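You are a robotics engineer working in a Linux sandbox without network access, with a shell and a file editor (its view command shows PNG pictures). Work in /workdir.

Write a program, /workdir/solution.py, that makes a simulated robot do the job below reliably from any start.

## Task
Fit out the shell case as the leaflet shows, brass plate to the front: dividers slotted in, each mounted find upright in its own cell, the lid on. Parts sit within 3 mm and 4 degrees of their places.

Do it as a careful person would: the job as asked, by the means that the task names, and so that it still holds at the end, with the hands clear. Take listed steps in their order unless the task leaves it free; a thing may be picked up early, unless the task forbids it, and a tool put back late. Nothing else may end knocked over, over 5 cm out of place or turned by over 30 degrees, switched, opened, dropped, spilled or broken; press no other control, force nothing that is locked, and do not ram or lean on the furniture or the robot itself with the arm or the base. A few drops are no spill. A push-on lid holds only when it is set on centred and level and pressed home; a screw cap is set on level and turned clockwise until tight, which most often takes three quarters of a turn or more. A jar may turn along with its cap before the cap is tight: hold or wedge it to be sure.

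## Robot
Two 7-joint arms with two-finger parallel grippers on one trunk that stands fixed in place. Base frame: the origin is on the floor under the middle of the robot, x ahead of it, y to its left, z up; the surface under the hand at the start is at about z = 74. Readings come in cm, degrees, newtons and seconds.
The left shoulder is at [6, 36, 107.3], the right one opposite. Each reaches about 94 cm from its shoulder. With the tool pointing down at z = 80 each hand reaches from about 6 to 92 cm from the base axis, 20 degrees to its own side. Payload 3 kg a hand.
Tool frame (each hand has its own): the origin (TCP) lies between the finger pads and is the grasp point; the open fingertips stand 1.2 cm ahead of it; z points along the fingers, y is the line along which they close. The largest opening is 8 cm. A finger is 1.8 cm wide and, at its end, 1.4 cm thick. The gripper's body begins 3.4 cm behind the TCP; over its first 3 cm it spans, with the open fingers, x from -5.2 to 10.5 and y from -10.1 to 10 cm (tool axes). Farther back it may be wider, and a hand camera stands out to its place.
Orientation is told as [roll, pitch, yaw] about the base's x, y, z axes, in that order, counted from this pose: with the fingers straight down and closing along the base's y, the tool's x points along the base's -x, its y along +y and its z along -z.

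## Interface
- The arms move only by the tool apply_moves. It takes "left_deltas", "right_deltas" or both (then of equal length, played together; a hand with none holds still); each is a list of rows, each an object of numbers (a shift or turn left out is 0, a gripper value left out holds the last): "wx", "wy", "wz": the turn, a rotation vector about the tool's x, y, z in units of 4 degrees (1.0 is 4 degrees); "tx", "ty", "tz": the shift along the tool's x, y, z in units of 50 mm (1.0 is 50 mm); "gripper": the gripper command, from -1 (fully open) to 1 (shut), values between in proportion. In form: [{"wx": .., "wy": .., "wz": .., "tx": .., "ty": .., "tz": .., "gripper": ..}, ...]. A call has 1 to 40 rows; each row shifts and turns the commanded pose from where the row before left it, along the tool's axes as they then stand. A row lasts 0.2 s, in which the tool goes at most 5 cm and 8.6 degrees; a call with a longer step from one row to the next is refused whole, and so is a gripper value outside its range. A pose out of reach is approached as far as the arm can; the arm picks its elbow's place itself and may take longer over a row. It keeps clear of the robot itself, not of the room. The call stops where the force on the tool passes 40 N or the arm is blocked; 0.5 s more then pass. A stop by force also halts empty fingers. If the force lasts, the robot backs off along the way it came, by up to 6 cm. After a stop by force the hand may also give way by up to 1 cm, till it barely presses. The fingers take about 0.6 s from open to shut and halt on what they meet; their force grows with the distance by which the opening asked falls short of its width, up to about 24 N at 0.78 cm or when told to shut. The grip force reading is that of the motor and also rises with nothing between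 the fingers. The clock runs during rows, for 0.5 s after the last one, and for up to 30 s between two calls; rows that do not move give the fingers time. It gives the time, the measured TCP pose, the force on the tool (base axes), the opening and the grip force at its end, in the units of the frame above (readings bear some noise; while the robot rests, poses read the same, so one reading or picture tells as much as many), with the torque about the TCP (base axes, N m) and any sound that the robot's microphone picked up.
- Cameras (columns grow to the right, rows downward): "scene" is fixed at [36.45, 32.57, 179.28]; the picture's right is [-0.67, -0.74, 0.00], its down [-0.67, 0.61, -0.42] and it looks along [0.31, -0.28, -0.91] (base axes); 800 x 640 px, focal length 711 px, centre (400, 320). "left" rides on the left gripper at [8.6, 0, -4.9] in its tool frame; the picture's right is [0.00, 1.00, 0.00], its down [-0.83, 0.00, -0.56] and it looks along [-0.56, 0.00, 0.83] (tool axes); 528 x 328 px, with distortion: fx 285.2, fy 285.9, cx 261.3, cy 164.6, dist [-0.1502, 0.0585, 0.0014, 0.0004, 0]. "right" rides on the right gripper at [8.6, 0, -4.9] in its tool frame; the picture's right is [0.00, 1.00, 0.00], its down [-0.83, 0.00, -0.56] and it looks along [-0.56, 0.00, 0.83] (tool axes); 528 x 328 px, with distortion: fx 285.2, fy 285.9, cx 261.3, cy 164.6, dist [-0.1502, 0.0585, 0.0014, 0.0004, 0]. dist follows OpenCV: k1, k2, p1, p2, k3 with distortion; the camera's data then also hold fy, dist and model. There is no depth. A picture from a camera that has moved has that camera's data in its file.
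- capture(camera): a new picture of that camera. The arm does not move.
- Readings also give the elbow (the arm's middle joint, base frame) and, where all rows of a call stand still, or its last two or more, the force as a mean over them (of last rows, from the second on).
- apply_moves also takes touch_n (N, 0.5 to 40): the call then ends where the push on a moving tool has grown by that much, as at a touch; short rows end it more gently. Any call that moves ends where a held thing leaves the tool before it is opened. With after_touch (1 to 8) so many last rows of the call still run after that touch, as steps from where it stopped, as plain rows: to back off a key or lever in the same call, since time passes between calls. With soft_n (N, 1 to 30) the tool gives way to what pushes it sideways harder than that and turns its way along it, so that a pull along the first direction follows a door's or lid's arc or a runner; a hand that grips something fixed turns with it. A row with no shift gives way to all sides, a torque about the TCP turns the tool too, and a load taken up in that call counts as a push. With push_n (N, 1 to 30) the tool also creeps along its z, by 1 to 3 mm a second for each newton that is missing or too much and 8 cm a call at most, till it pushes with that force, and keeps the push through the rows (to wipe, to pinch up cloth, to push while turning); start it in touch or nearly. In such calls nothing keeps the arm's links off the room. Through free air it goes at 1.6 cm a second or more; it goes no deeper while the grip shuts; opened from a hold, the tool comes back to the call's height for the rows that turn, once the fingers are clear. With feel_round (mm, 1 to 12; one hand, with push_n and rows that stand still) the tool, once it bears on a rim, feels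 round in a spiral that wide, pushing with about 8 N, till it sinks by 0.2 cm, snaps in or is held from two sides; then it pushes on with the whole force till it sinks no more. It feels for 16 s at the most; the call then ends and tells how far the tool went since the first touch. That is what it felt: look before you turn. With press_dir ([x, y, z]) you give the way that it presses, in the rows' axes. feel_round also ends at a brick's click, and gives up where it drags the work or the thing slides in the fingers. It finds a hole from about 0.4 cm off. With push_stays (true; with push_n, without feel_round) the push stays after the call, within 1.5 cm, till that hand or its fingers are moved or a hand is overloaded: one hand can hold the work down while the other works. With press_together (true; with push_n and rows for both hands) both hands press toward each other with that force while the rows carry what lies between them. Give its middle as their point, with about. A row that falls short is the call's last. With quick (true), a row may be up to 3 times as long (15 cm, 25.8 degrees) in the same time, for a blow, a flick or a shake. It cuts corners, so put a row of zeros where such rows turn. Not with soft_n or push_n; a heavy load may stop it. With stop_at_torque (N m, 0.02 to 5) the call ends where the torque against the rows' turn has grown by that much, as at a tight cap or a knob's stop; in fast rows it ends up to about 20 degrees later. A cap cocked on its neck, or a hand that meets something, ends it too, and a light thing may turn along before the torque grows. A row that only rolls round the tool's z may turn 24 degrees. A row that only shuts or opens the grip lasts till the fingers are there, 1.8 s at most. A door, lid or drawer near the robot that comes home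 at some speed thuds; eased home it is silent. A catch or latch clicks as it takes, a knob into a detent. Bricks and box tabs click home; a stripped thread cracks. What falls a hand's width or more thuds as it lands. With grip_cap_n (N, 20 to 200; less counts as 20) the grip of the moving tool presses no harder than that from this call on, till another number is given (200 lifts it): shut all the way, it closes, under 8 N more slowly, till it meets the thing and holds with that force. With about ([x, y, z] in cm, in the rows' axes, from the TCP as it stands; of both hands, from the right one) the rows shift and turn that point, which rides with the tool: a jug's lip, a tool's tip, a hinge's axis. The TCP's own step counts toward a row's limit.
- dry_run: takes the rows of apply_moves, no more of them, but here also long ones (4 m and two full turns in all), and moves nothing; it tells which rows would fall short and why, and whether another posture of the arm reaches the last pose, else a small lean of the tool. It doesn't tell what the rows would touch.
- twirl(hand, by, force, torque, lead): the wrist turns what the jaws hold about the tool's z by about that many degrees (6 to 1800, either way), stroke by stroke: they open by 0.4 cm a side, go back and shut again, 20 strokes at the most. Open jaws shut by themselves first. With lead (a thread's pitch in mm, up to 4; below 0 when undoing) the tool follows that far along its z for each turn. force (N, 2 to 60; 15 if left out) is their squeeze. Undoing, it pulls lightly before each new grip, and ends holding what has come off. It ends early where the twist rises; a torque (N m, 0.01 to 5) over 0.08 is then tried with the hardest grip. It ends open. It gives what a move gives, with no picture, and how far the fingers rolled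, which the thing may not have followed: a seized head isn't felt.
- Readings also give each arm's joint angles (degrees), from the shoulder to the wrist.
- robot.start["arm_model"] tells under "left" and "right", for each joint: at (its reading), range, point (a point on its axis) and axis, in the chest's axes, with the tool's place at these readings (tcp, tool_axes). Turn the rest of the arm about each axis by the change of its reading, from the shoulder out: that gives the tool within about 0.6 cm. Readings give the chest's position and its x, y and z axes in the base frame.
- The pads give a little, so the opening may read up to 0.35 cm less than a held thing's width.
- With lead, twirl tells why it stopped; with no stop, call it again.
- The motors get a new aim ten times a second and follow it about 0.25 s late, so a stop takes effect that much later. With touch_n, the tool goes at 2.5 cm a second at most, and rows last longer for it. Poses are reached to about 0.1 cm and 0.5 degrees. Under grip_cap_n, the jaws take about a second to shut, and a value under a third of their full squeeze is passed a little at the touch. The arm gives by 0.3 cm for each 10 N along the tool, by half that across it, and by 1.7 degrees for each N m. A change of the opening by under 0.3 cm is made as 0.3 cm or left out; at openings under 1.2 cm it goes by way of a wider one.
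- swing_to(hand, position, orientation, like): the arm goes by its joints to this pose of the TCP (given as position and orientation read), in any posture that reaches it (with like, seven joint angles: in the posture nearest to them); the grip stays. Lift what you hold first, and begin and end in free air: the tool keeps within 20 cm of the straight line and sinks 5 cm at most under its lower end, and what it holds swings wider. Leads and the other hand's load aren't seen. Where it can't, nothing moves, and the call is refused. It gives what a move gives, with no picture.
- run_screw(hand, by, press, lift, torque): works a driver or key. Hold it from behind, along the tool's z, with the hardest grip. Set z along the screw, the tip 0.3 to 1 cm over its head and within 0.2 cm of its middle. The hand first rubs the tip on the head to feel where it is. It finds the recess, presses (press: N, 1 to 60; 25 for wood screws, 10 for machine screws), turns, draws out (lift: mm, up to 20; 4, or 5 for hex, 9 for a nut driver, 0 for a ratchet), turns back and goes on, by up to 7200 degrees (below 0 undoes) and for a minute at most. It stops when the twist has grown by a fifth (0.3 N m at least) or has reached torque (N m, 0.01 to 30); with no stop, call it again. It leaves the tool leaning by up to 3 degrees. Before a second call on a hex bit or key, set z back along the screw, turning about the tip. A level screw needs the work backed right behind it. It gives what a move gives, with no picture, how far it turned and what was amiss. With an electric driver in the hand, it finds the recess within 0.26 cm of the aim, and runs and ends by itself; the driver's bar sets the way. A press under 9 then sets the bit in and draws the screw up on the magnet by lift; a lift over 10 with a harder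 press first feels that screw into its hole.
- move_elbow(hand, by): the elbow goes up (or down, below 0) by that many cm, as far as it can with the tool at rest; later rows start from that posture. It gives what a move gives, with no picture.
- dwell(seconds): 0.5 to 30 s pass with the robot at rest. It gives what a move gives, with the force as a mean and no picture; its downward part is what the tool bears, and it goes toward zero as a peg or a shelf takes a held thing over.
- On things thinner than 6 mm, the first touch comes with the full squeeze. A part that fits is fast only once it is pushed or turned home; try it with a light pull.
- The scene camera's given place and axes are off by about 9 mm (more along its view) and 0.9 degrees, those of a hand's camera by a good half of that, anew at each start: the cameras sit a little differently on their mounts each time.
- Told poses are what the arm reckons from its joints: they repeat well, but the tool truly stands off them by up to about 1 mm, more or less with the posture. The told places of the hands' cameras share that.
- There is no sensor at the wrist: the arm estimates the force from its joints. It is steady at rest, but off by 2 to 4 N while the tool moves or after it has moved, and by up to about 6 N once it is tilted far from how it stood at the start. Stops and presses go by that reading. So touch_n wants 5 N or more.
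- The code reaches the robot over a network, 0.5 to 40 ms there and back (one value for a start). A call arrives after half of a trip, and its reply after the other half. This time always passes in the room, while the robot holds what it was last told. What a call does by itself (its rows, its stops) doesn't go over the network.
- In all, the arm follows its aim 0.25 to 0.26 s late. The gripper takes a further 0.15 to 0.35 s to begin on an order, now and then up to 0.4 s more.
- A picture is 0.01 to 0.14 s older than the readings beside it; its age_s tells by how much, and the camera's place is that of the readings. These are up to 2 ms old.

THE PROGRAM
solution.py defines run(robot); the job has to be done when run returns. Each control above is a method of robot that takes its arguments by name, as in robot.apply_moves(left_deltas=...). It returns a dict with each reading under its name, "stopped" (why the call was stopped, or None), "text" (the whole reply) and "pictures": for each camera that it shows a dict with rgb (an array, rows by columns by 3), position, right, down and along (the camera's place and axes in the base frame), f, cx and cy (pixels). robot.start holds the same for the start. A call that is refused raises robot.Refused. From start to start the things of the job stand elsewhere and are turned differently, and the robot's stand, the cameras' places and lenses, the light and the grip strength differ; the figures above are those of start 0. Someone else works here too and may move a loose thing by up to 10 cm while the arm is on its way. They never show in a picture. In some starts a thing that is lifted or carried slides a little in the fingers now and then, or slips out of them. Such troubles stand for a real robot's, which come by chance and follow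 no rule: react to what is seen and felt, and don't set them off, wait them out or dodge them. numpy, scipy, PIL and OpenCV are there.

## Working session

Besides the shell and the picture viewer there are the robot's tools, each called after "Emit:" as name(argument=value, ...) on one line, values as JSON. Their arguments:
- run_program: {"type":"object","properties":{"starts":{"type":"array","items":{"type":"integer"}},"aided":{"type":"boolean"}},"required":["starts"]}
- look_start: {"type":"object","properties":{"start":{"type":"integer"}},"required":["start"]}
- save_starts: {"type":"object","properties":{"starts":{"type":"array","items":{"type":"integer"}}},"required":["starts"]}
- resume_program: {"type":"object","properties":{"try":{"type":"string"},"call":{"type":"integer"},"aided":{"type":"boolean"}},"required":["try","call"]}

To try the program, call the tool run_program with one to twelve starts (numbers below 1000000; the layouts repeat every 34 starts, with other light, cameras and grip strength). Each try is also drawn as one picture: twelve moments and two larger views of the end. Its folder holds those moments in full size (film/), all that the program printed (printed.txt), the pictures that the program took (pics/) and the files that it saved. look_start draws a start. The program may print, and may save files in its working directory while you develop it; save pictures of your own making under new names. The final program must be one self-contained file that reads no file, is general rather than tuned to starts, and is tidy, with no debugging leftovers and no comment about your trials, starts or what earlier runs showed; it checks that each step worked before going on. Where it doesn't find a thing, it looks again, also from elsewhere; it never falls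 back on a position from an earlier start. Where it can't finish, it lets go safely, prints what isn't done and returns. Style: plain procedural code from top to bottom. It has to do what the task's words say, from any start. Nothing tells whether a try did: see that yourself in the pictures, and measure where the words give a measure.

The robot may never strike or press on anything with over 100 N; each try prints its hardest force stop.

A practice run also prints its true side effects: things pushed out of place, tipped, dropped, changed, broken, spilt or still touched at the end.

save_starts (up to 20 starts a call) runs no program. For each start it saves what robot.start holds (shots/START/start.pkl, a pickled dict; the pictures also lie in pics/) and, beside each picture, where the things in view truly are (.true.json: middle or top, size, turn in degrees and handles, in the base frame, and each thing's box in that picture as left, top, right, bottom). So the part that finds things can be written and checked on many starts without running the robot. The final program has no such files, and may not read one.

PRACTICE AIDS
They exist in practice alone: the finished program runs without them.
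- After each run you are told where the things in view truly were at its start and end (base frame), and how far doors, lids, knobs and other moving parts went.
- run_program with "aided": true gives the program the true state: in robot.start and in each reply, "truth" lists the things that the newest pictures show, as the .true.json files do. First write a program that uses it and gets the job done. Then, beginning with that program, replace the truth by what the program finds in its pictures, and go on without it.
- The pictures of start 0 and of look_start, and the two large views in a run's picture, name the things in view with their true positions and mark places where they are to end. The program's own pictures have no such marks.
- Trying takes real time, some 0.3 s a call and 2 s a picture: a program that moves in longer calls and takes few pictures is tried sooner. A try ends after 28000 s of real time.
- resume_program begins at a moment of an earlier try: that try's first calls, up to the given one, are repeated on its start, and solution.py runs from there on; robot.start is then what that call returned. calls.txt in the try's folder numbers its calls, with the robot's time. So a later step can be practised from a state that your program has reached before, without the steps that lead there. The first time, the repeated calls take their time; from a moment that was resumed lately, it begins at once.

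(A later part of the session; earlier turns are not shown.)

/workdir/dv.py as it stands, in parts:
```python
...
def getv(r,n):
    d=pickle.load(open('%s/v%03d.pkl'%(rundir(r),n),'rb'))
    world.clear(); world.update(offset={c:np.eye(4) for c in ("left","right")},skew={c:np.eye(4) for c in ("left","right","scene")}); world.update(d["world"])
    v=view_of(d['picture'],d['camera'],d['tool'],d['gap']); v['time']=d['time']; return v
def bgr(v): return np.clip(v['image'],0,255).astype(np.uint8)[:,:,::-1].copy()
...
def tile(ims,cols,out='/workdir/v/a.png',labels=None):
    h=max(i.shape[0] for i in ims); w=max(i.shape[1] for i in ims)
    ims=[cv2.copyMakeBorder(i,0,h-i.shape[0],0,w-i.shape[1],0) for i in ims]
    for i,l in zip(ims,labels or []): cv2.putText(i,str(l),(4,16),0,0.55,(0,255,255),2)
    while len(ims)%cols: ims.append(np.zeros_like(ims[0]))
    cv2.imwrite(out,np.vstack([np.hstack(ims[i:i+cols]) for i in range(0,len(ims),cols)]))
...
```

View /workdir/v/a.png

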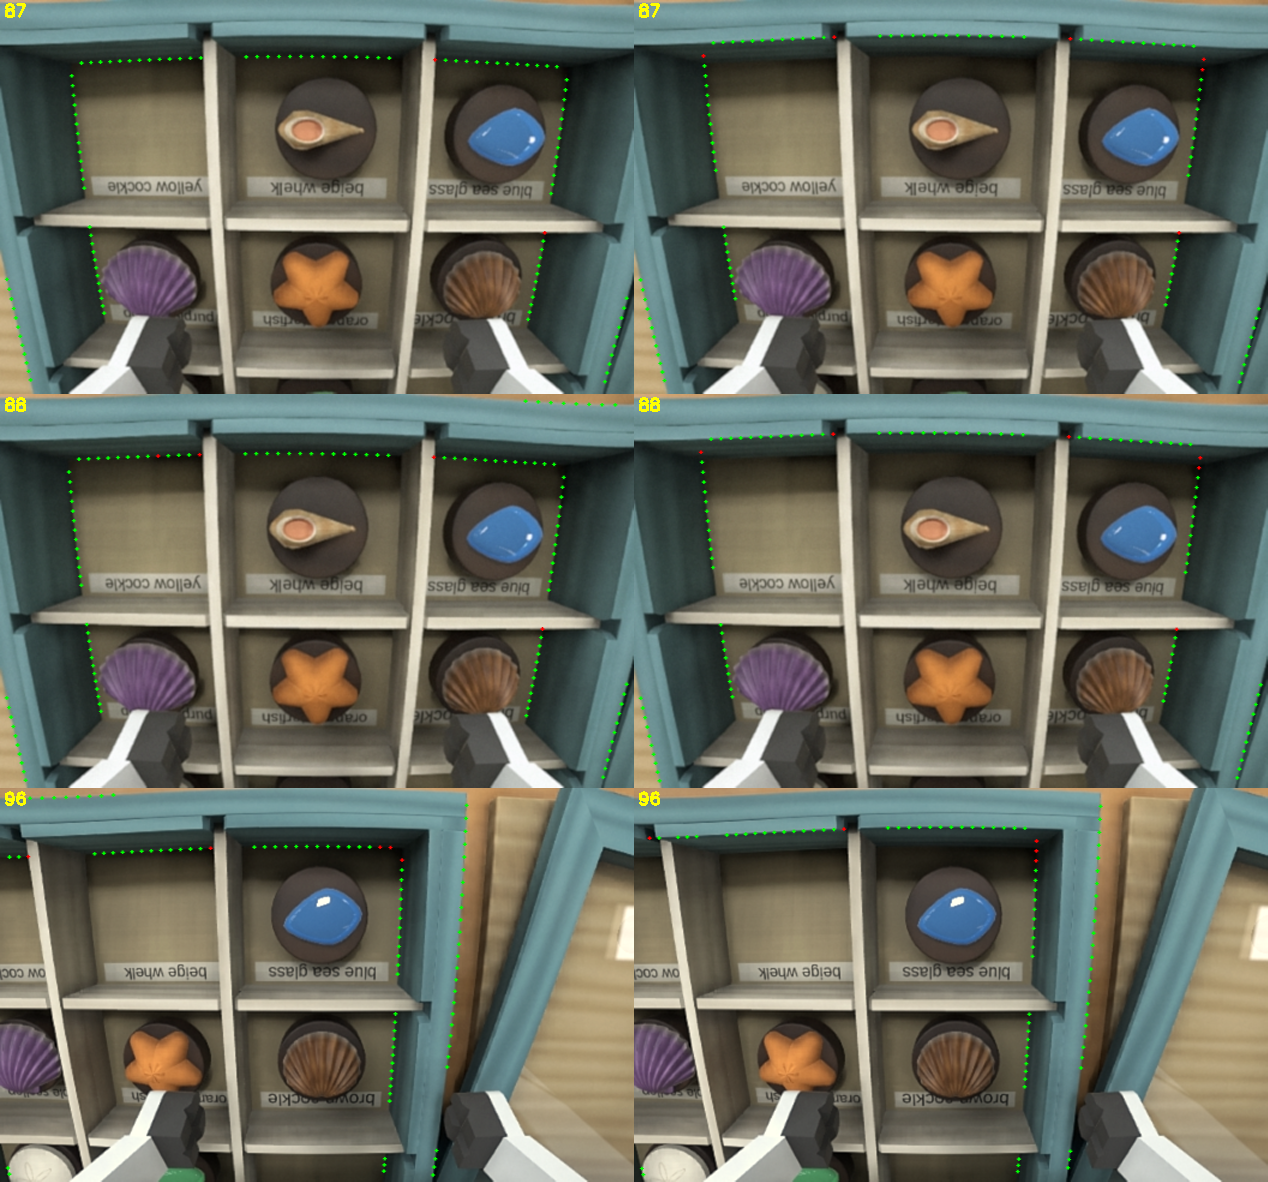

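```bash
cd /workdir; python3 - <<'E'
from dv import *
ims=[bgr(getv('runs/059_start123',n)) for n in (45,50,55)]+[bgr(getv('runs/059_start131',n)) for n in (101,103,104)]
tile(ims,3,labels=[45,50,55,101,103,104])
E
grep -v '^$' runs/059_start131/printed.txt | sed -n '/EVENT slip 1/,$p' | cut -c1-190 | head -30; grep -v '^$' runs/059_start134/printed.txt | sed -n '/MARK shut/,$p' | cut -c1-190
```

```text
EVENT slip 1 view 100 [59.2  -8.91 81.35] yellow cockle [62.4, -13.7, 75.5] y-14 t14; purple scallop [65.1, -7.3, 76.2] y0 t0
MARK slip1 call 676 t=1102
   check_case 101 [0.02 0.01 0.00 | y 0.09 t 0.00 0.00] 0.97
   CELL yellow cockle 101 [-1.17 -1.48 -0.01 | y -88.65 t 0.00 0.00] score 0.33 share 0.19
      T mounted yellow cockle [62.4, -13.7, 75.5] -14.0 14
   check_case 102 [-0.00 -0.07 0.00 | y -0.03 t 0.00 0.00] 0.97
   CELL yellow cockle 102 [-0.97 -1.55 -0.00 | y -89.32 t 0.00 0.00] score 0.31 share 0.17
      T mounted yellow cockle [62.4, -13.7, 75.5] -14.0 14
   measure yellow cockle 104 [62.33 -13.91 74.41 | y -12.98 t -13.35 -0.03] 0.93 off 1.6
   measure yellow cockle 105 [62.33 -13.92 74.39 | y -12.95 t -13.37 -0.03] 0.93 off 1.5
   measure yellow cockle 106 [62.33 -13.91 74.39 | y -13.11 t -13.36 -0.03] 0.95 off 1.6
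relay yellow cockle right [62.28 -17.97 74.80 | y -13.11 t 0.00 0.00]
   hover 107 [-0.03 0.05 0.00 | y -0.00 t 0.00 0.00] 0.33
   measure yellow cockle 108 [62.30 -13.93 74.40 | y -12.49 t -13.44 -0.03] 0.95 off 1.5
relay yellow cockle right [62.28 -17.97 74.80 | y -12.49 t 0.00 0.00]
   hover 109 [-0.00 0.07 0.00 | y -0.00 t -0.00 -0.00] 0.33
   measure yellow cockle 110 [62.31 -13.96 74.40 | y -12.37 t -13.52 -0.03] 0.94 off 1.5
relay yellow cockle right [62.28 -17.97 74.80 | y -12.37 t 0.00 0.00]
   hover 111 [-0.01 0.08 0.00 | y -0.00 t 0.00 0.00] 0.31
   measure yellow cockle 112 [62.32 -13.93 74.40 | y -12.32 t -13.44 -0.03] 0.95 off 1.5
relay yellow cockle right [62.28 -17.97 74.80 | y -12.32 t 0.00 0.00]
   hover 113 [-0.04 0.05 -0.00 | y -0.00 t 0.00 0.00] 0.33
   measure yellow cockle 114 [62.31 -13.93 74.38 | y -12.63 t -13.41 -0.03] 0.94 off 1.5
relay yellow cockle right [62.28 -17.97 74.80 | y -12.63 t 0.00 0.00]
   hover 115 [-0.00 0.06 0.00 | y 0.00 t 0.00 -0.00] 0.35
   touched right t=1179 [62.52 -13.28 77.18 | y 87.16 t -13.52 -0.12] F [0.7, -0.4, 1.6] gap 4.8 0.0 stopped in row 6 (right hand): the force on the tool changed 
   measure yellow cockle 116 [62.30 -13.93 74.38 | y -12.13 t -13.42 -0.03] 0.94 off 1.5
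relay yellow cockle right [62.28 -17.97 74.80 | y -12.13 t 0.00 0.00]
   hover 117 [0.02 0.08 0.00 | y -0.00 t 0.00 -0.00] 0.31
   measure yellow cockle 118 [62.30 -13.95 74.38 | y -12.63 t -13.51 -0.03] 0.95 off 1.5
MARK shut call 911 t=1513
   board 130 [69.59 38.05 74.00 | y 2.25 t 0.00 0.00] [69.60 38.06 74.00 | y 2.25 t 0.00 0.00] [1.0, 1.0, 0.57, 0.54]
   shoved left t=1541 [58.38 37.73 75.54 | y 2.22 t -0.00 0.10] F [-2.0, -1.3, -0.4] gap 7.0 0.1  
   board 131 [76.25 38.32 74.00 | y 2.25 t 0.00 0.00] [76.18 38.35 74.00 | y 2.36 t 0.00 0.00] [0.99, 0.99, 0.57, 0.56]
board slid left [69.60 38.06 74.00 | y 2.25 t 0.00 0.00] [76.18 38.35 74.00 | y 2.36 t 0.00 0.00] {'case': np.float64(3.87976091815311), 'left': np.float64(0.0834722897562159), 'right': np.f
   board 132 [67.79 -18.16 74.00 | y -0.26 t 0.00 0.00] [67.81 -18.16 74.00 | y -0.23 t 0.00 0.00] [1.0, 1.0, 0.65, 0.62]
EVENT call 934 t=1582 right [56.66 -18.16 75.60 | y -0.32 t 0.20 -0.00] gap 6.96 stopped in row 21 (right hand): the force on the tool passed its limit at 40 N (the readings are from after t
   shoved right t=1582 [56.66 -18.16 75.60 | y -0.32 t 0.20 -0.00] F [0.1, 0.0, -1.3] gap 6.96 0.2 stopped in row 21 (right hand): the force on the tool passed 
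   board 133 [74.54 -18.19 74.00 | y -0.23 t 0.00 0.00] [74.53 -18.22 74.00 | y -0.28 t 0.00 0.00] [1.0, 0.76, 0.74, 0.61]
board slid right [67.81 -18.16 74.00 | y -0.23 t 0.00 0.00] [74.53 -18.22 74.00 | y -0.28 t 0.00 0.00] {'case': np.float64(3.87976091815311), 'left': np.float64(0.0834722897562159), 'right':
   board 134 [74.53 -18.22 74.00 | y -0.28 t 0.00 0.00] [74.53 -18.22 74.00 | y -0.30 t 0.00 0.00] [1.0, 0.77, 0.76, 0.59]
   shoved right t=1616 [59.34 -18.13 75.52 | y -0.22 t -0.30 -0.30] F [-1.3, 1.8, -1.8] gap 6.96 0.1  
   board 135 [77.22 -18.23 74.00 | y -0.30 t 0.00 0.00] [77.19 -18.26 74.00 | y -0.26 t 0.00 0.00] [1.0, 1.0, 0.62, 0.61]
board slid right [74.53 -18.22 74.00 | y -0.30 t 0.00 0.00] [77.19 -18.26 74.00 | y -0.26 t 0.00 0.00] {'case': np.float64(3.87976091815311), 'left': np.float64(0.0834722897562159), 'right':
MARK end call 953 t=1632
```

View /workdir/v/a.png

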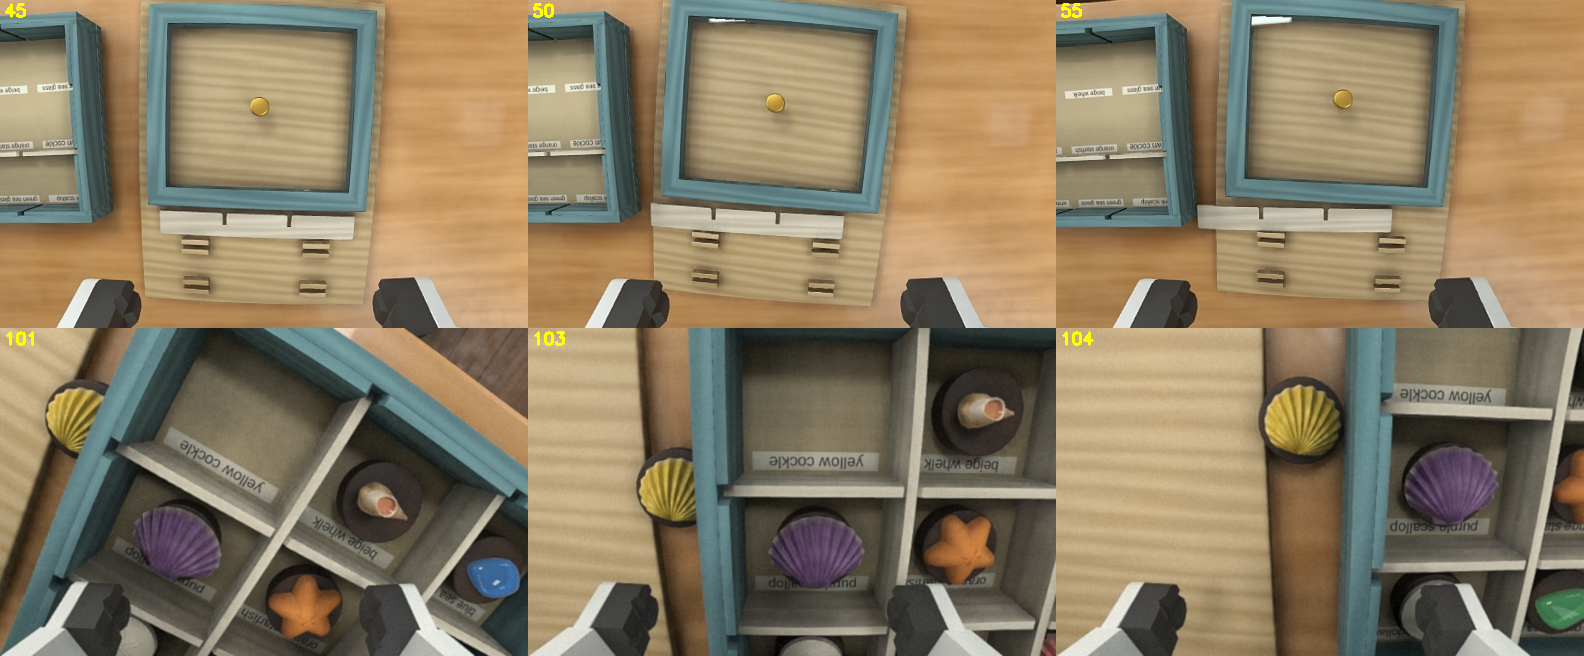

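```bash
cd /workdir; ls; wc -l src/*.py; cat mk.sh; cat ed.py
```

```text
__pycache__
cam.py
cellrows.pkl
cellstat.py
cellstat2.py
chk.py
clean.py
data.py
dragstat.py
dstat.py
dstat2.py
dv.py
e1.py
e10.py
e11.py
e12.py
e13.py
e14.py
e15.py
e16.py
e17.py
e18.py
e19.py
e2.py
e20.py
e21.py
e22.py
e23.py
e24.py
e25.py
e26.py
e27.py
e28.py
e29.py
e3.py
e30.py
e4.py
e5.py
e6.py
e7.py
e8.py
e9.py
ed.py
fallen_cases.pkl
firststat.py
fit0.py
full.py
heldviews.pkl
lf.py
lg.sh
lib0.py
lidviews.pkl
m0_left.npy
m0_right.npy
mk.sh
mkstate.py
mont.py
old_case_part.txt
p.py
p1.py
p54.py
p54b.py
p54c.py
p54d.py
p55.py
p57.py
p57b.py
p57c.py
pc.py
pics
pv.py
rel.py
roomstat.py
rs.py
runs
shots
slidestat.py
sm.py
sol_v1.py
solution.py
src
src_bak_042
src_bak_044
src_bak_048
src_bak_053
src_bak_056
src_bak_058
start0
state.py
t1.py
t10.py
t11.py
t12.py
t13.py
t14.py
t15.py
t16.py
t17.py
t18.py
t19.py
t2.py
t20.py
t21.py
t22.py
t23.py
t24.py
t25.py
t26.py
t27.py
t28.py
t3.py
t30.py
t31.py
t32.py
t33.py
t34.py
t35.py
t36.py
t37.py
t38.py
t4.py
t40.py
t41.py
t42.py
t43.py
t44.py
t45.py
t46.py
t47.py
t48.py
t49.py
t5.py
t50.py
t51.py
t52.py
t53.py
t54.py
t55.py
t56.py
t6.py
t7.py
t8.py
t9.py
t_sd.py
t_sd2.py
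t_w.py
t_w2.py
tr.py
v
   108 src/a_head.py
    85 src/b_geom.py
   168 src/c_motion.py
   180 src/d_vision.py
    92 src/dbg.py
   212 src/e_parts.py
   220 src/f_survey.py
   297 src/g_looks.py
   352 src/h_dividers.py
   380 src/i_finds.py
   114 src/j_lid.py
    90 src/k_main.py
  2298 total
#!/bin/bash
# usage: mk.sh experiment.py
cd /workdir; cat src/[a-z]_*.py src/dbg.py "$@" > solution.py; python3 -m py_compile solution.py
def sub(f,a,b,n=1):
    s=open('/workdir/src/'+f).read(); assert a in s,(f,a); open('/workdir/src/'+f,'w').write(s.replace(a,b,n))
def func(f,name,new):
    """replace a top-level function"""
    import re
    s=open('/workdir/src/'+f).read()
    m=re.search(r'^def %s\(.*?(?=^\n\n\S|\Z)'%name,s,re.S|re.M); assert m,(f,name)
    open('/workdir/src/'+f,'w').write(s[:m.start()]+new.strip('\n')+'\n'+s[m.end():])
```

```bash
cd /workdir; cat src/a_head.py src/b_geom.py src/c_motion.py
```

```text
"""Fits out the shell case: long dividers, short dividers, nine mounted finds, lid.

Lengths are in cm and angles in degrees. A pose is a 4 x 4 matrix in the base frame. A part's
origin is the middle of its underside; the case's x axis points away from its brass plate.
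"""
from contextlib import suppress
from itertools import product

import cv2
import numpy as np
from scipy import ndimage
from scipy.optimize import linprog
from scipy.spatial.transform import Rotation

# The robot.
SHOULDER = {"left": np.array([6.0, 36.0, 107.3]), "right": np.array([6.0, -36.0, 107.3])}
SIDE = {"left": 1, "right": -1}
OTHER = {"left": "right", "right": "left"}
ARM_LENGTH = 71.9
WRIST_BACK, WRIST_ASIDE = 20.7, 8.8
WRIST_MIDDLE, WRIST_SWING = 45.0, 147.0
ELBOW_OUT = 51.0
FINGERTIP, FINGER_HALF, FINGER_THICK = 1.2, 0.88, 1.57
PAD_THICK, PAD_END = 0.965, 0.98
MAX_GAP = 8.0
CAMERA_PLACE = np.array([8.6, 0.0, -4.96])
CAMERA_AXIS = np.array([-0.562, 0.0, 0.827])
TOOL_DOWN = np.diag([-1.0, 1.0, -1.0])
UP = np.array([0.0, 0.0, 1.0])
TOUCH, JAM = 6.0, 12.0

# The parts.
TABLE = 74.0
CLEAR = TABLE + 10
BOARD_HALF, BOARD_THICK = (17.0, 13.0), 0.8
HOLDERS_AHEAD, HOLDERS_ASIDE, HOLDER_HALF = (9.8, 14.6), 6.5, (0.9, 1.55, 0.7)
CASE_HALF, CASE_INSIDE, CASE_HEIGHT, CASE_FLOOR = (10.3, 11.5), (9.1, 10.3), 4.6, 1.2
CASE_DEPTH = CASE_HEIGHT - CASE_FLOOR
CELL_PITCH, CELL_HALF = (6.2, 7.0), (2.9, 3.3)
LABEL_AHEAD, LABEL_HALF = 2.3, (0.44, 2.9)
DIVIDER_LENGTH = {"long": 21.3, "short": 18.9}
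DIVIDER_THICK, DIVIDER_HEIGHT = 0.4, 2.6
NOTCHES = {"long": (3.5, 2.0), "short": (3.1, 0.6)}
MOUNT_RADIUS, MOUNT_HEIGHT, SHELL_TOP = 1.9, 1.2, 2.4
LID_LIP, LID_TOP, LID_FRAME, KNOB_TOP = 0.6, 1.4, 1.95, 3.4
WOOD, FELT, BRASS, CELL_LIGHT = (0.397, 0.345, 0.258), (0.379, 0.35, 0.272), (0.47, 0.37, 0.16), 130.0

# The leaflet's plan: where the dividers stand, and the finds from the far left to the near right.
SLOTS = [("long", (3.1, 0.0), 0.0), ("long", (-3.1, 0.0), 0.0), ("short", (0.0, 3.5), 90.0), ("short", (0.0, -3.5), 90.0)]
FINDS = ["pink scallop", "green sea glass", "white sand dollar",
         "brown cockle", "orange starfish", "purple scallop",
         "blue sea glass", "beige whelk", "yellow cockle"]

# Per find: the shell's red, green and blue share and brightness; the dark share near it and farther out.
FIND_LOOKS = {"pink scallop": (0.447, 0.288, 0.265, 1.14, 0.07, 0),
              "green sea glass": (0.257, 0.444, 0.299, 0.77, 0.50, 0),
              "white sand dollar": (0.347, 0.341, 0.313, 1.30, 0.13, 0),
              "brown cockle": (0.463, 0.323, 0.214, 0.70, 0.29, 0),
              "orange starfish": (0.499, 0.330, 0.171, 1.25, 0.25, 0),
              "purple scallop": (0.357, 0.268, 0.374, 0.72, 0.11, 0),
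              "blue sea glass": (0.208, 0.331, 0.461, 0.90, 0.55, 0),
              "beige whelk": (0.399, 0.338, 0.261, 1.03, 0.58, 0),
              "yellow cockle": (0.452, 0.387, 0.161, 1.07, 0.25, 0)}
LOOKS_SPREAD, LOOKS_MOST = (0.018, 0.01, 0.018, 0.18, 0.12, 0.12), (99, 99, 99, 6, 5, 5)

# The shells, turned as in the leaflet: their rims (half or a fifth of a regular one), where ribs meet.
SHELL_RIM = {
    "green sea glass": ((0.06, -1.63), (0.9, -1.0), (1.25, -0.31), (1.12, 0.08), (-0.02, 1.31), (-0.45, 1.5),
                        (-0.89, 1.06), (-0.99, 0.4), (-0.75, -0.75), (-0.49, -1.43), (-0.26, -1.66)),
    "blue sea glass": ((0.25, -1.4), (0.72, -0.96), (1.09, 0.06), (1.11, 0.47), (0.68, 1.24), (-0.03, 1.66),
                       (-0.82, 0.99), (-1.05, 0.3), (-0.67, -0.56), (0.0, -1.29)),
    "beige whelk": ((0, -1.78), (0.65, -1.22), (0.72, -0.72), (0.1, 1.3), (-0.1, 1.3), (-0.72, -0.72), (-0.65, -1.22)),
    "cockle": ((1.44, 0), (1.33, 0.93), (0.84, 1.48), (0.34, 1.65), (0.11, 1.61), (-0.21, 1.63), (-0.43, 1.49),
               (-0.7, 1.44), (-0.84, 1.24), (-1.12, 1.08), (-1.2, 0.81), (-1.41, 0.57), (-1.39, 0.3), (-1.49, 0)),
    "scallop": ((1.7, 0), (1.68, 0.65), (1.25, 0.8), (0.9, 1.57), (0.5, 1.93), (0, 2.05), (-0.69, 1.88),
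                (-1.41, 1.18), (-1.62, 0.5), (-1.66, 0)),
    "orange starfish": ((1.75, -0.2), (1.75, 0.2), (0.93, 0.68)),
    "white sand dollar": ((1.67, 0), (1.59, 0.52), (1.35, 0.98), (0.98, 1.35))}
RIM_HEIGHT = 1.4
HINGE = {"scallop": 1.55, "cockle": 1.5}
FIVEFOLD = ("orange starfish", "white sand dollar")
PALE = ("beige whelk", "white sand dollar")
PETAL_ANGLE = 54.0

# How the work is done: the case's place, the TCP's height on a part, the fingertips' in a cell.
CASE_WORKS_AT, MOST_PULL, MAY_STAY = 65.0, 9.0, 4.0
SLIDE_STEP = 0.4
DIVIDER_GRIPS, DIVIDER_GAP, DIVIDER_CARRY = (2.2, 2.8), 1.8, TABLE + 8.6
ENDS_AHEAD = {"long": (7.0, 4.0), "short": (7.6, 4.0)}
LYING_GAP, HANDOVER = 3.6, (58.0, 0.0, 97.0)
KNOB_GRIP, KNOB_LEAN, LID_CARRY = 3.05, 22.0, TABLE + 10.2
FIND_GRIPS, FIND_GAP, FIND_SQUEEZE, FIND_CARRY = (1.45, 2.0), 4.8, 3.3, TABLE + 7.4
CELL_YAWS, SCALLOP_TWIST = (38, -38, 142, -142), 1.7
TIPS_IN_MIDDLE, TIPS_AT_WALL = 0.9, 1.6
FIND_OFF, FIND_OFF_LATER = (0.18, 2.6), (0.06, 0.6)

# What the program knows at the moment; run() fills it.
world = {}


class Trouble(Exception):
    """A step cannot be finished."""


class Slipped(Exception):
    """The carried part has left the fingers; tells the tool's pose at that moment."""


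# ---------------------------------------------------------------- geometry

def turned(vector):
    return Rotation.from_rotvec(vector, degrees=True).as_matrix()


def turn_vector(matrix):
    return Rotation.from_matrix(matrix[:3, :3]).as_rotvec(degrees=True)


def pose_of(position=(0, 0, 0), turn=np.eye(3)):
    pose = np.eye(4)
    pose[:3, :3], pose[:3, 3] = turn, position
    return pose


def flat_pose(position, yaw=0.0):
    return pose_of(position, turned(UP * yaw))


def shifted(pose, shift):
    return pose_of(shift) @ pose


def at_height(pose, z):
    return shifted(pose, UP * (z - pose[2, 3]))


def nudged(pose, change):
    """The pose turned by change[:3] and shifted by change[3:] in its own axes."""
    return pose @ pose_of(change[3:], turned(change[:3]))


def inverse(pose):
    return np.linalg.inv(pose)


def carried(pose, points):
    return np.asarray(points, float) @ pose[:3, :3].T + pose[:3, 3]


def unit(vectors):
    return vectors / np.maximum(np.linalg.norm(vectors, axis=-1, keepdims=True), 1e-9)


def wrapped(angle, period=360.0):
    return (angle + period / 2) % period - period / 2


def heading(vector):
    return np.degrees(np.arctan2(vector[1], vector[0]))


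def tilt_and_yaw(turn):
    """Splits a turn into a yaw followed by a tilt about a level axis."""
    axis = turn[:3, 2]
    tilt = unit(np.cross(UP, axis)) * np.degrees(np.arccos(np.clip(axis[2], -1, 1)))
    return tilt, heading(turned(-tilt) @ turn[:3, 0])


def tilt_of(pose):
    return np.degrees(np.arccos(np.clip(pose[2, 2], -1, 1)))


def yaw_of(pose):
    return tilt_and_yaw(pose)[1]


def apart(first, second):
    """Distance and angle between two poses."""
    step = inverse(first) @ second
    return np.linalg.norm(step[:3, 3]), np.linalg.norm(turn_vector(step))


def beyond_edge(pose, half, points):
    """How far points lie outside a rectangle, as seen from above; negative inside."""
    over = np.abs(carried(inverse(pose), points)[..., :2]) - half
    return np.linalg.norm(np.maximum(over, 0), axis=-1) + np.minimum(over.max(-1), 0)


def tool_pose(position, yaw=0.0, lean=0.0):
    """Fingers down; a positive lean about their closing line lifts the camera's side."""
    return pose_of(position, turned(UP * yaw) @ turned([0, lean, 0]) @ TOOL_DOWN)


# ---------------------------------------------------------------- moving the arms

def reading(hand, name):
    return world["reply"][f"{hand}_{name}"]


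def tool_now(hand):
    turn = Rotation.from_euler("xyz", reading(hand, "orientation"), degrees=True).as_matrix()
    return world["skew"][hand] @ pose_of(reading(hand, "position"), turn @ TOOL_DOWN) @ world["offset"][hand]


def bearing(hand, position):
    return heading(np.asarray(position) - SHOULDER[hand])


def tool_angles(hand, pose):
    """Tilt and yaw of the tool, the yaw counted the way that the wrist can turn."""
    tilt, yaw = tilt_and_yaw(pose[:3, :3] @ TOOL_DOWN)
    middle = bearing(hand, pose[:3, 3]) - SIDE[hand] * WRIST_MIDDLE
    return tilt, middle + wrapped(yaw - middle)


def spare_reach(hand, pose):
    """How much arm is left at this pose; negative where the arm or the wrist falls short."""
    middle = bearing(hand, pose[:3, 3]) - SIDE[hand] * WRIST_MIDDLE
    if abs(tool_angles(hand, pose)[1] - middle) > WRIST_SWING:
        return -99.0
    axis = pose[:3, 2]
    flange = pose[:3, 3] - WRIST_BACK * axis - SHOULDER[hand]
    along = flange @ axis
    across = np.linalg.norm(flange - along * axis) - WRIST_ASIDE
    return ARM_LENGTH - np.hypot(along, across)


def way_between(hand, start, end, step, turn):
    """Evenly spaced poses from start (left out) to end; a lean turns along with the tool."""
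    (tilt0, yaw0), (tilt1, yaw1) = tool_angles(hand, start), tool_angles(hand, end)
    lean0, lean1 = tilt0 @ turned(UP * yaw0), tilt1 @ turned(UP * yaw1)
    shift = end[:3, 3] - start[:3, 3]
    angle = np.hypot(np.linalg.norm(lean1 - lean0), yaw1 - yaw0)
    count = int(np.ceil(max(np.linalg.norm(shift) / step, angle / turn, 1)))
    return [pose_of(start[:3, 3] + part * shift,
                    turned(UP * (yaw0 + part * (yaw1 - yaw0))) @ turned(lean0 + part * (lean1 - lean0)) @ TOOL_DOWN)
            for part in np.arange(1, count + 1) / count]


def send(hand, rows, **options):
    world["reply"] = world["robot"].apply_moves(**{f"{hand}_deltas": rows}, **options)
    return world["reply"]["stopped"]


def move(hand, *goals, step=4.0, turn=7.0, rest=1, **options):
    """Takes the tool through the goals in straight lines; tells whether it got to the last."""
    way = [world["aim"][hand]]
    for goal in goals:
        way += way_between(hand, way[-1], goal, step, turn)
    way += [way[-1]] * rest
    for first in range(0, len(way) - 1, 40):
        part = way[first:first + 41]
        steps = [world["offset"][hand] @ inverse(a) @ b @ inverse(world["offset"][hand]) for a, b in zip(part, part[1:])]
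        rows = [dict(zip(("wx", "wy", "wz", "tx", "ty", "tz"),
                         np.r_[turn_vector(s) / 4, s[:3, 3] / 5].round(6).tolist())) for s in steps]
        stopped = send(hand, rows, **options)
        distance, angle = apart(part[-1], tool_now(hand))
        short = bool(stopped) or distance > 1.0 or angle > 3
        world["aim"][hand] = tool_now(hand) if short else part[-1]
        if world["holding"] == hand and reading(hand, "finger_gap") < world["empty gap"] + 0.15:
            world["holding"] = None
            dbg_slip(hand)
            raise Slipped(tool_now(hand))
        if short:
            return False
    return True


def settle(hand, goal, within=0.05, tries=4):
    """Corrects what the joints leave over at a goal."""
    for _ in range(tries):
        now = tool_now(hand)
        distance, angle = apart(now, goal)
        if distance < within and angle < 6 * within:
            return
        error = inverse(now) @ goal
        move(hand, nudged(world["aim"][hand], 0.6 * np.r_[turn_vector(error), error[:3, 3]]))


def set_gap(hand, gap, **options):
    send(hand, [{"gripper": float(1 - 2 * gap / MAX_GAP)}] * 3, **options)
    if world["holding"] == hand:
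        world["holding"] = None
    return reading(hand, "finger_gap")


def grasp(hand, gap=0.0, **options):
    """Closes the fingers toward a gap, on a part that is wider; gives the gap that they halt at."""
    width = set_gap(hand, gap, **options)
    world["holding"], world["empty gap"] = hand, gap
    if tool_now(hand)[2, 3] < CLEAR:
        world["gripped at"] = tool_now(hand)
    return width


def creep(hand, goal, step=0.3, turn=0.5):
    """Goes on in short steps, each making up for the last one's error; False at a touch."""
    planned = tool_now(hand)
    for target in way_between(hand, planned, goal, step, turn):
        error = inverse(tool_now(hand)) @ planned
        if error[2, 3] > 0.25:
            return False
        aim = nudged(world["aim"][hand] @ inverse(planned) @ target, 0.8 * np.r_[turn_vector(error), error[:3, 3]])
        if not move(hand, aim, touch_n=TOUCH):
            return False
        planned = target
    return True


def rise(hand, height, step=1.0):
    """Straight up to a height, if the hand is below it."""
    aim = world["aim"][hand]
    return aim[2, 3] >= height or move(hand, at_height(aim, height), step=step)


def park(hand):
    """Takes a hand out of the way, and its arm back to the posture that it began with."""
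    robot, place = world["robot"], (42.0, SIDE[hand] * 40.0, 100.0)
    if apart(world["aim"][hand], tool_pose(place))[0] > 2:
        rise(hand, CLEAR + 10, step=3)
        try:
            world["reply"] = robot.swing_to(hand=hand, position=list(place), orientation=[0, 0, 0],
                                            like=robot.start[f"{hand}_joint angles"])
            world["aim"][hand] = tool_now(hand)
            if world["reply"]["stopped"]: print("EVENT swing", hand, world["reply"]["stopped"])
        except robot.Refused as refusal:
            print("EVENT refused", hand, ps(tool_now(hand)), refusal)
            move(hand, tool_pose(place))


def within_reach(hand, pose, spare):
    """The pose, drawn toward the shoulder till so much of the arm is left."""
    back = unit((SHOULDER[hand] - pose[:3, 3]) * (1, 1, 0))
    for _ in range(60):
        if not -99 < spare_reach(hand, pose) < spare:
            break
        pose = shifted(pose, 0.7 * back)
    return pose


def travel(hand, goal, height=CLEAR, step=4.0):
    """Up, over and down to a goal, with the other hand out of the way."""
    park(OTHER[hand])
    if world["holding"] != hand and SIDE[hand] * reading(hand, "elbow")[1] > ELBOW_OUT:
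        park(hand)
    up, over = (at_height(pose, max(height, pose[2, 3])) for pose in (world["aim"][hand], goal))
    between = [within_reach(hand, pose, 0.4) for pose in way_between(hand, up, over, 0.98 * step, 6.8)[:-1]]
    return move(hand, up, *between, over, goal, step=step, rest=3)


def put_back(hand):
    """Sets what a hand holds down where it was gripped."""
    travel(hand, at_height(world["gripped at"], CLEAR), step=2)
    move(hand, shifted(world["gripped at"], -0.3 * UP), step=0.3, touch_n=TOUCH)
    set_gap(hand, reading(hand, "finger_gap") + 0.8)
    rise(hand, CLEAR)


def nearer_hand(point):
    return "left" if point[1] > 0 else "right"
```

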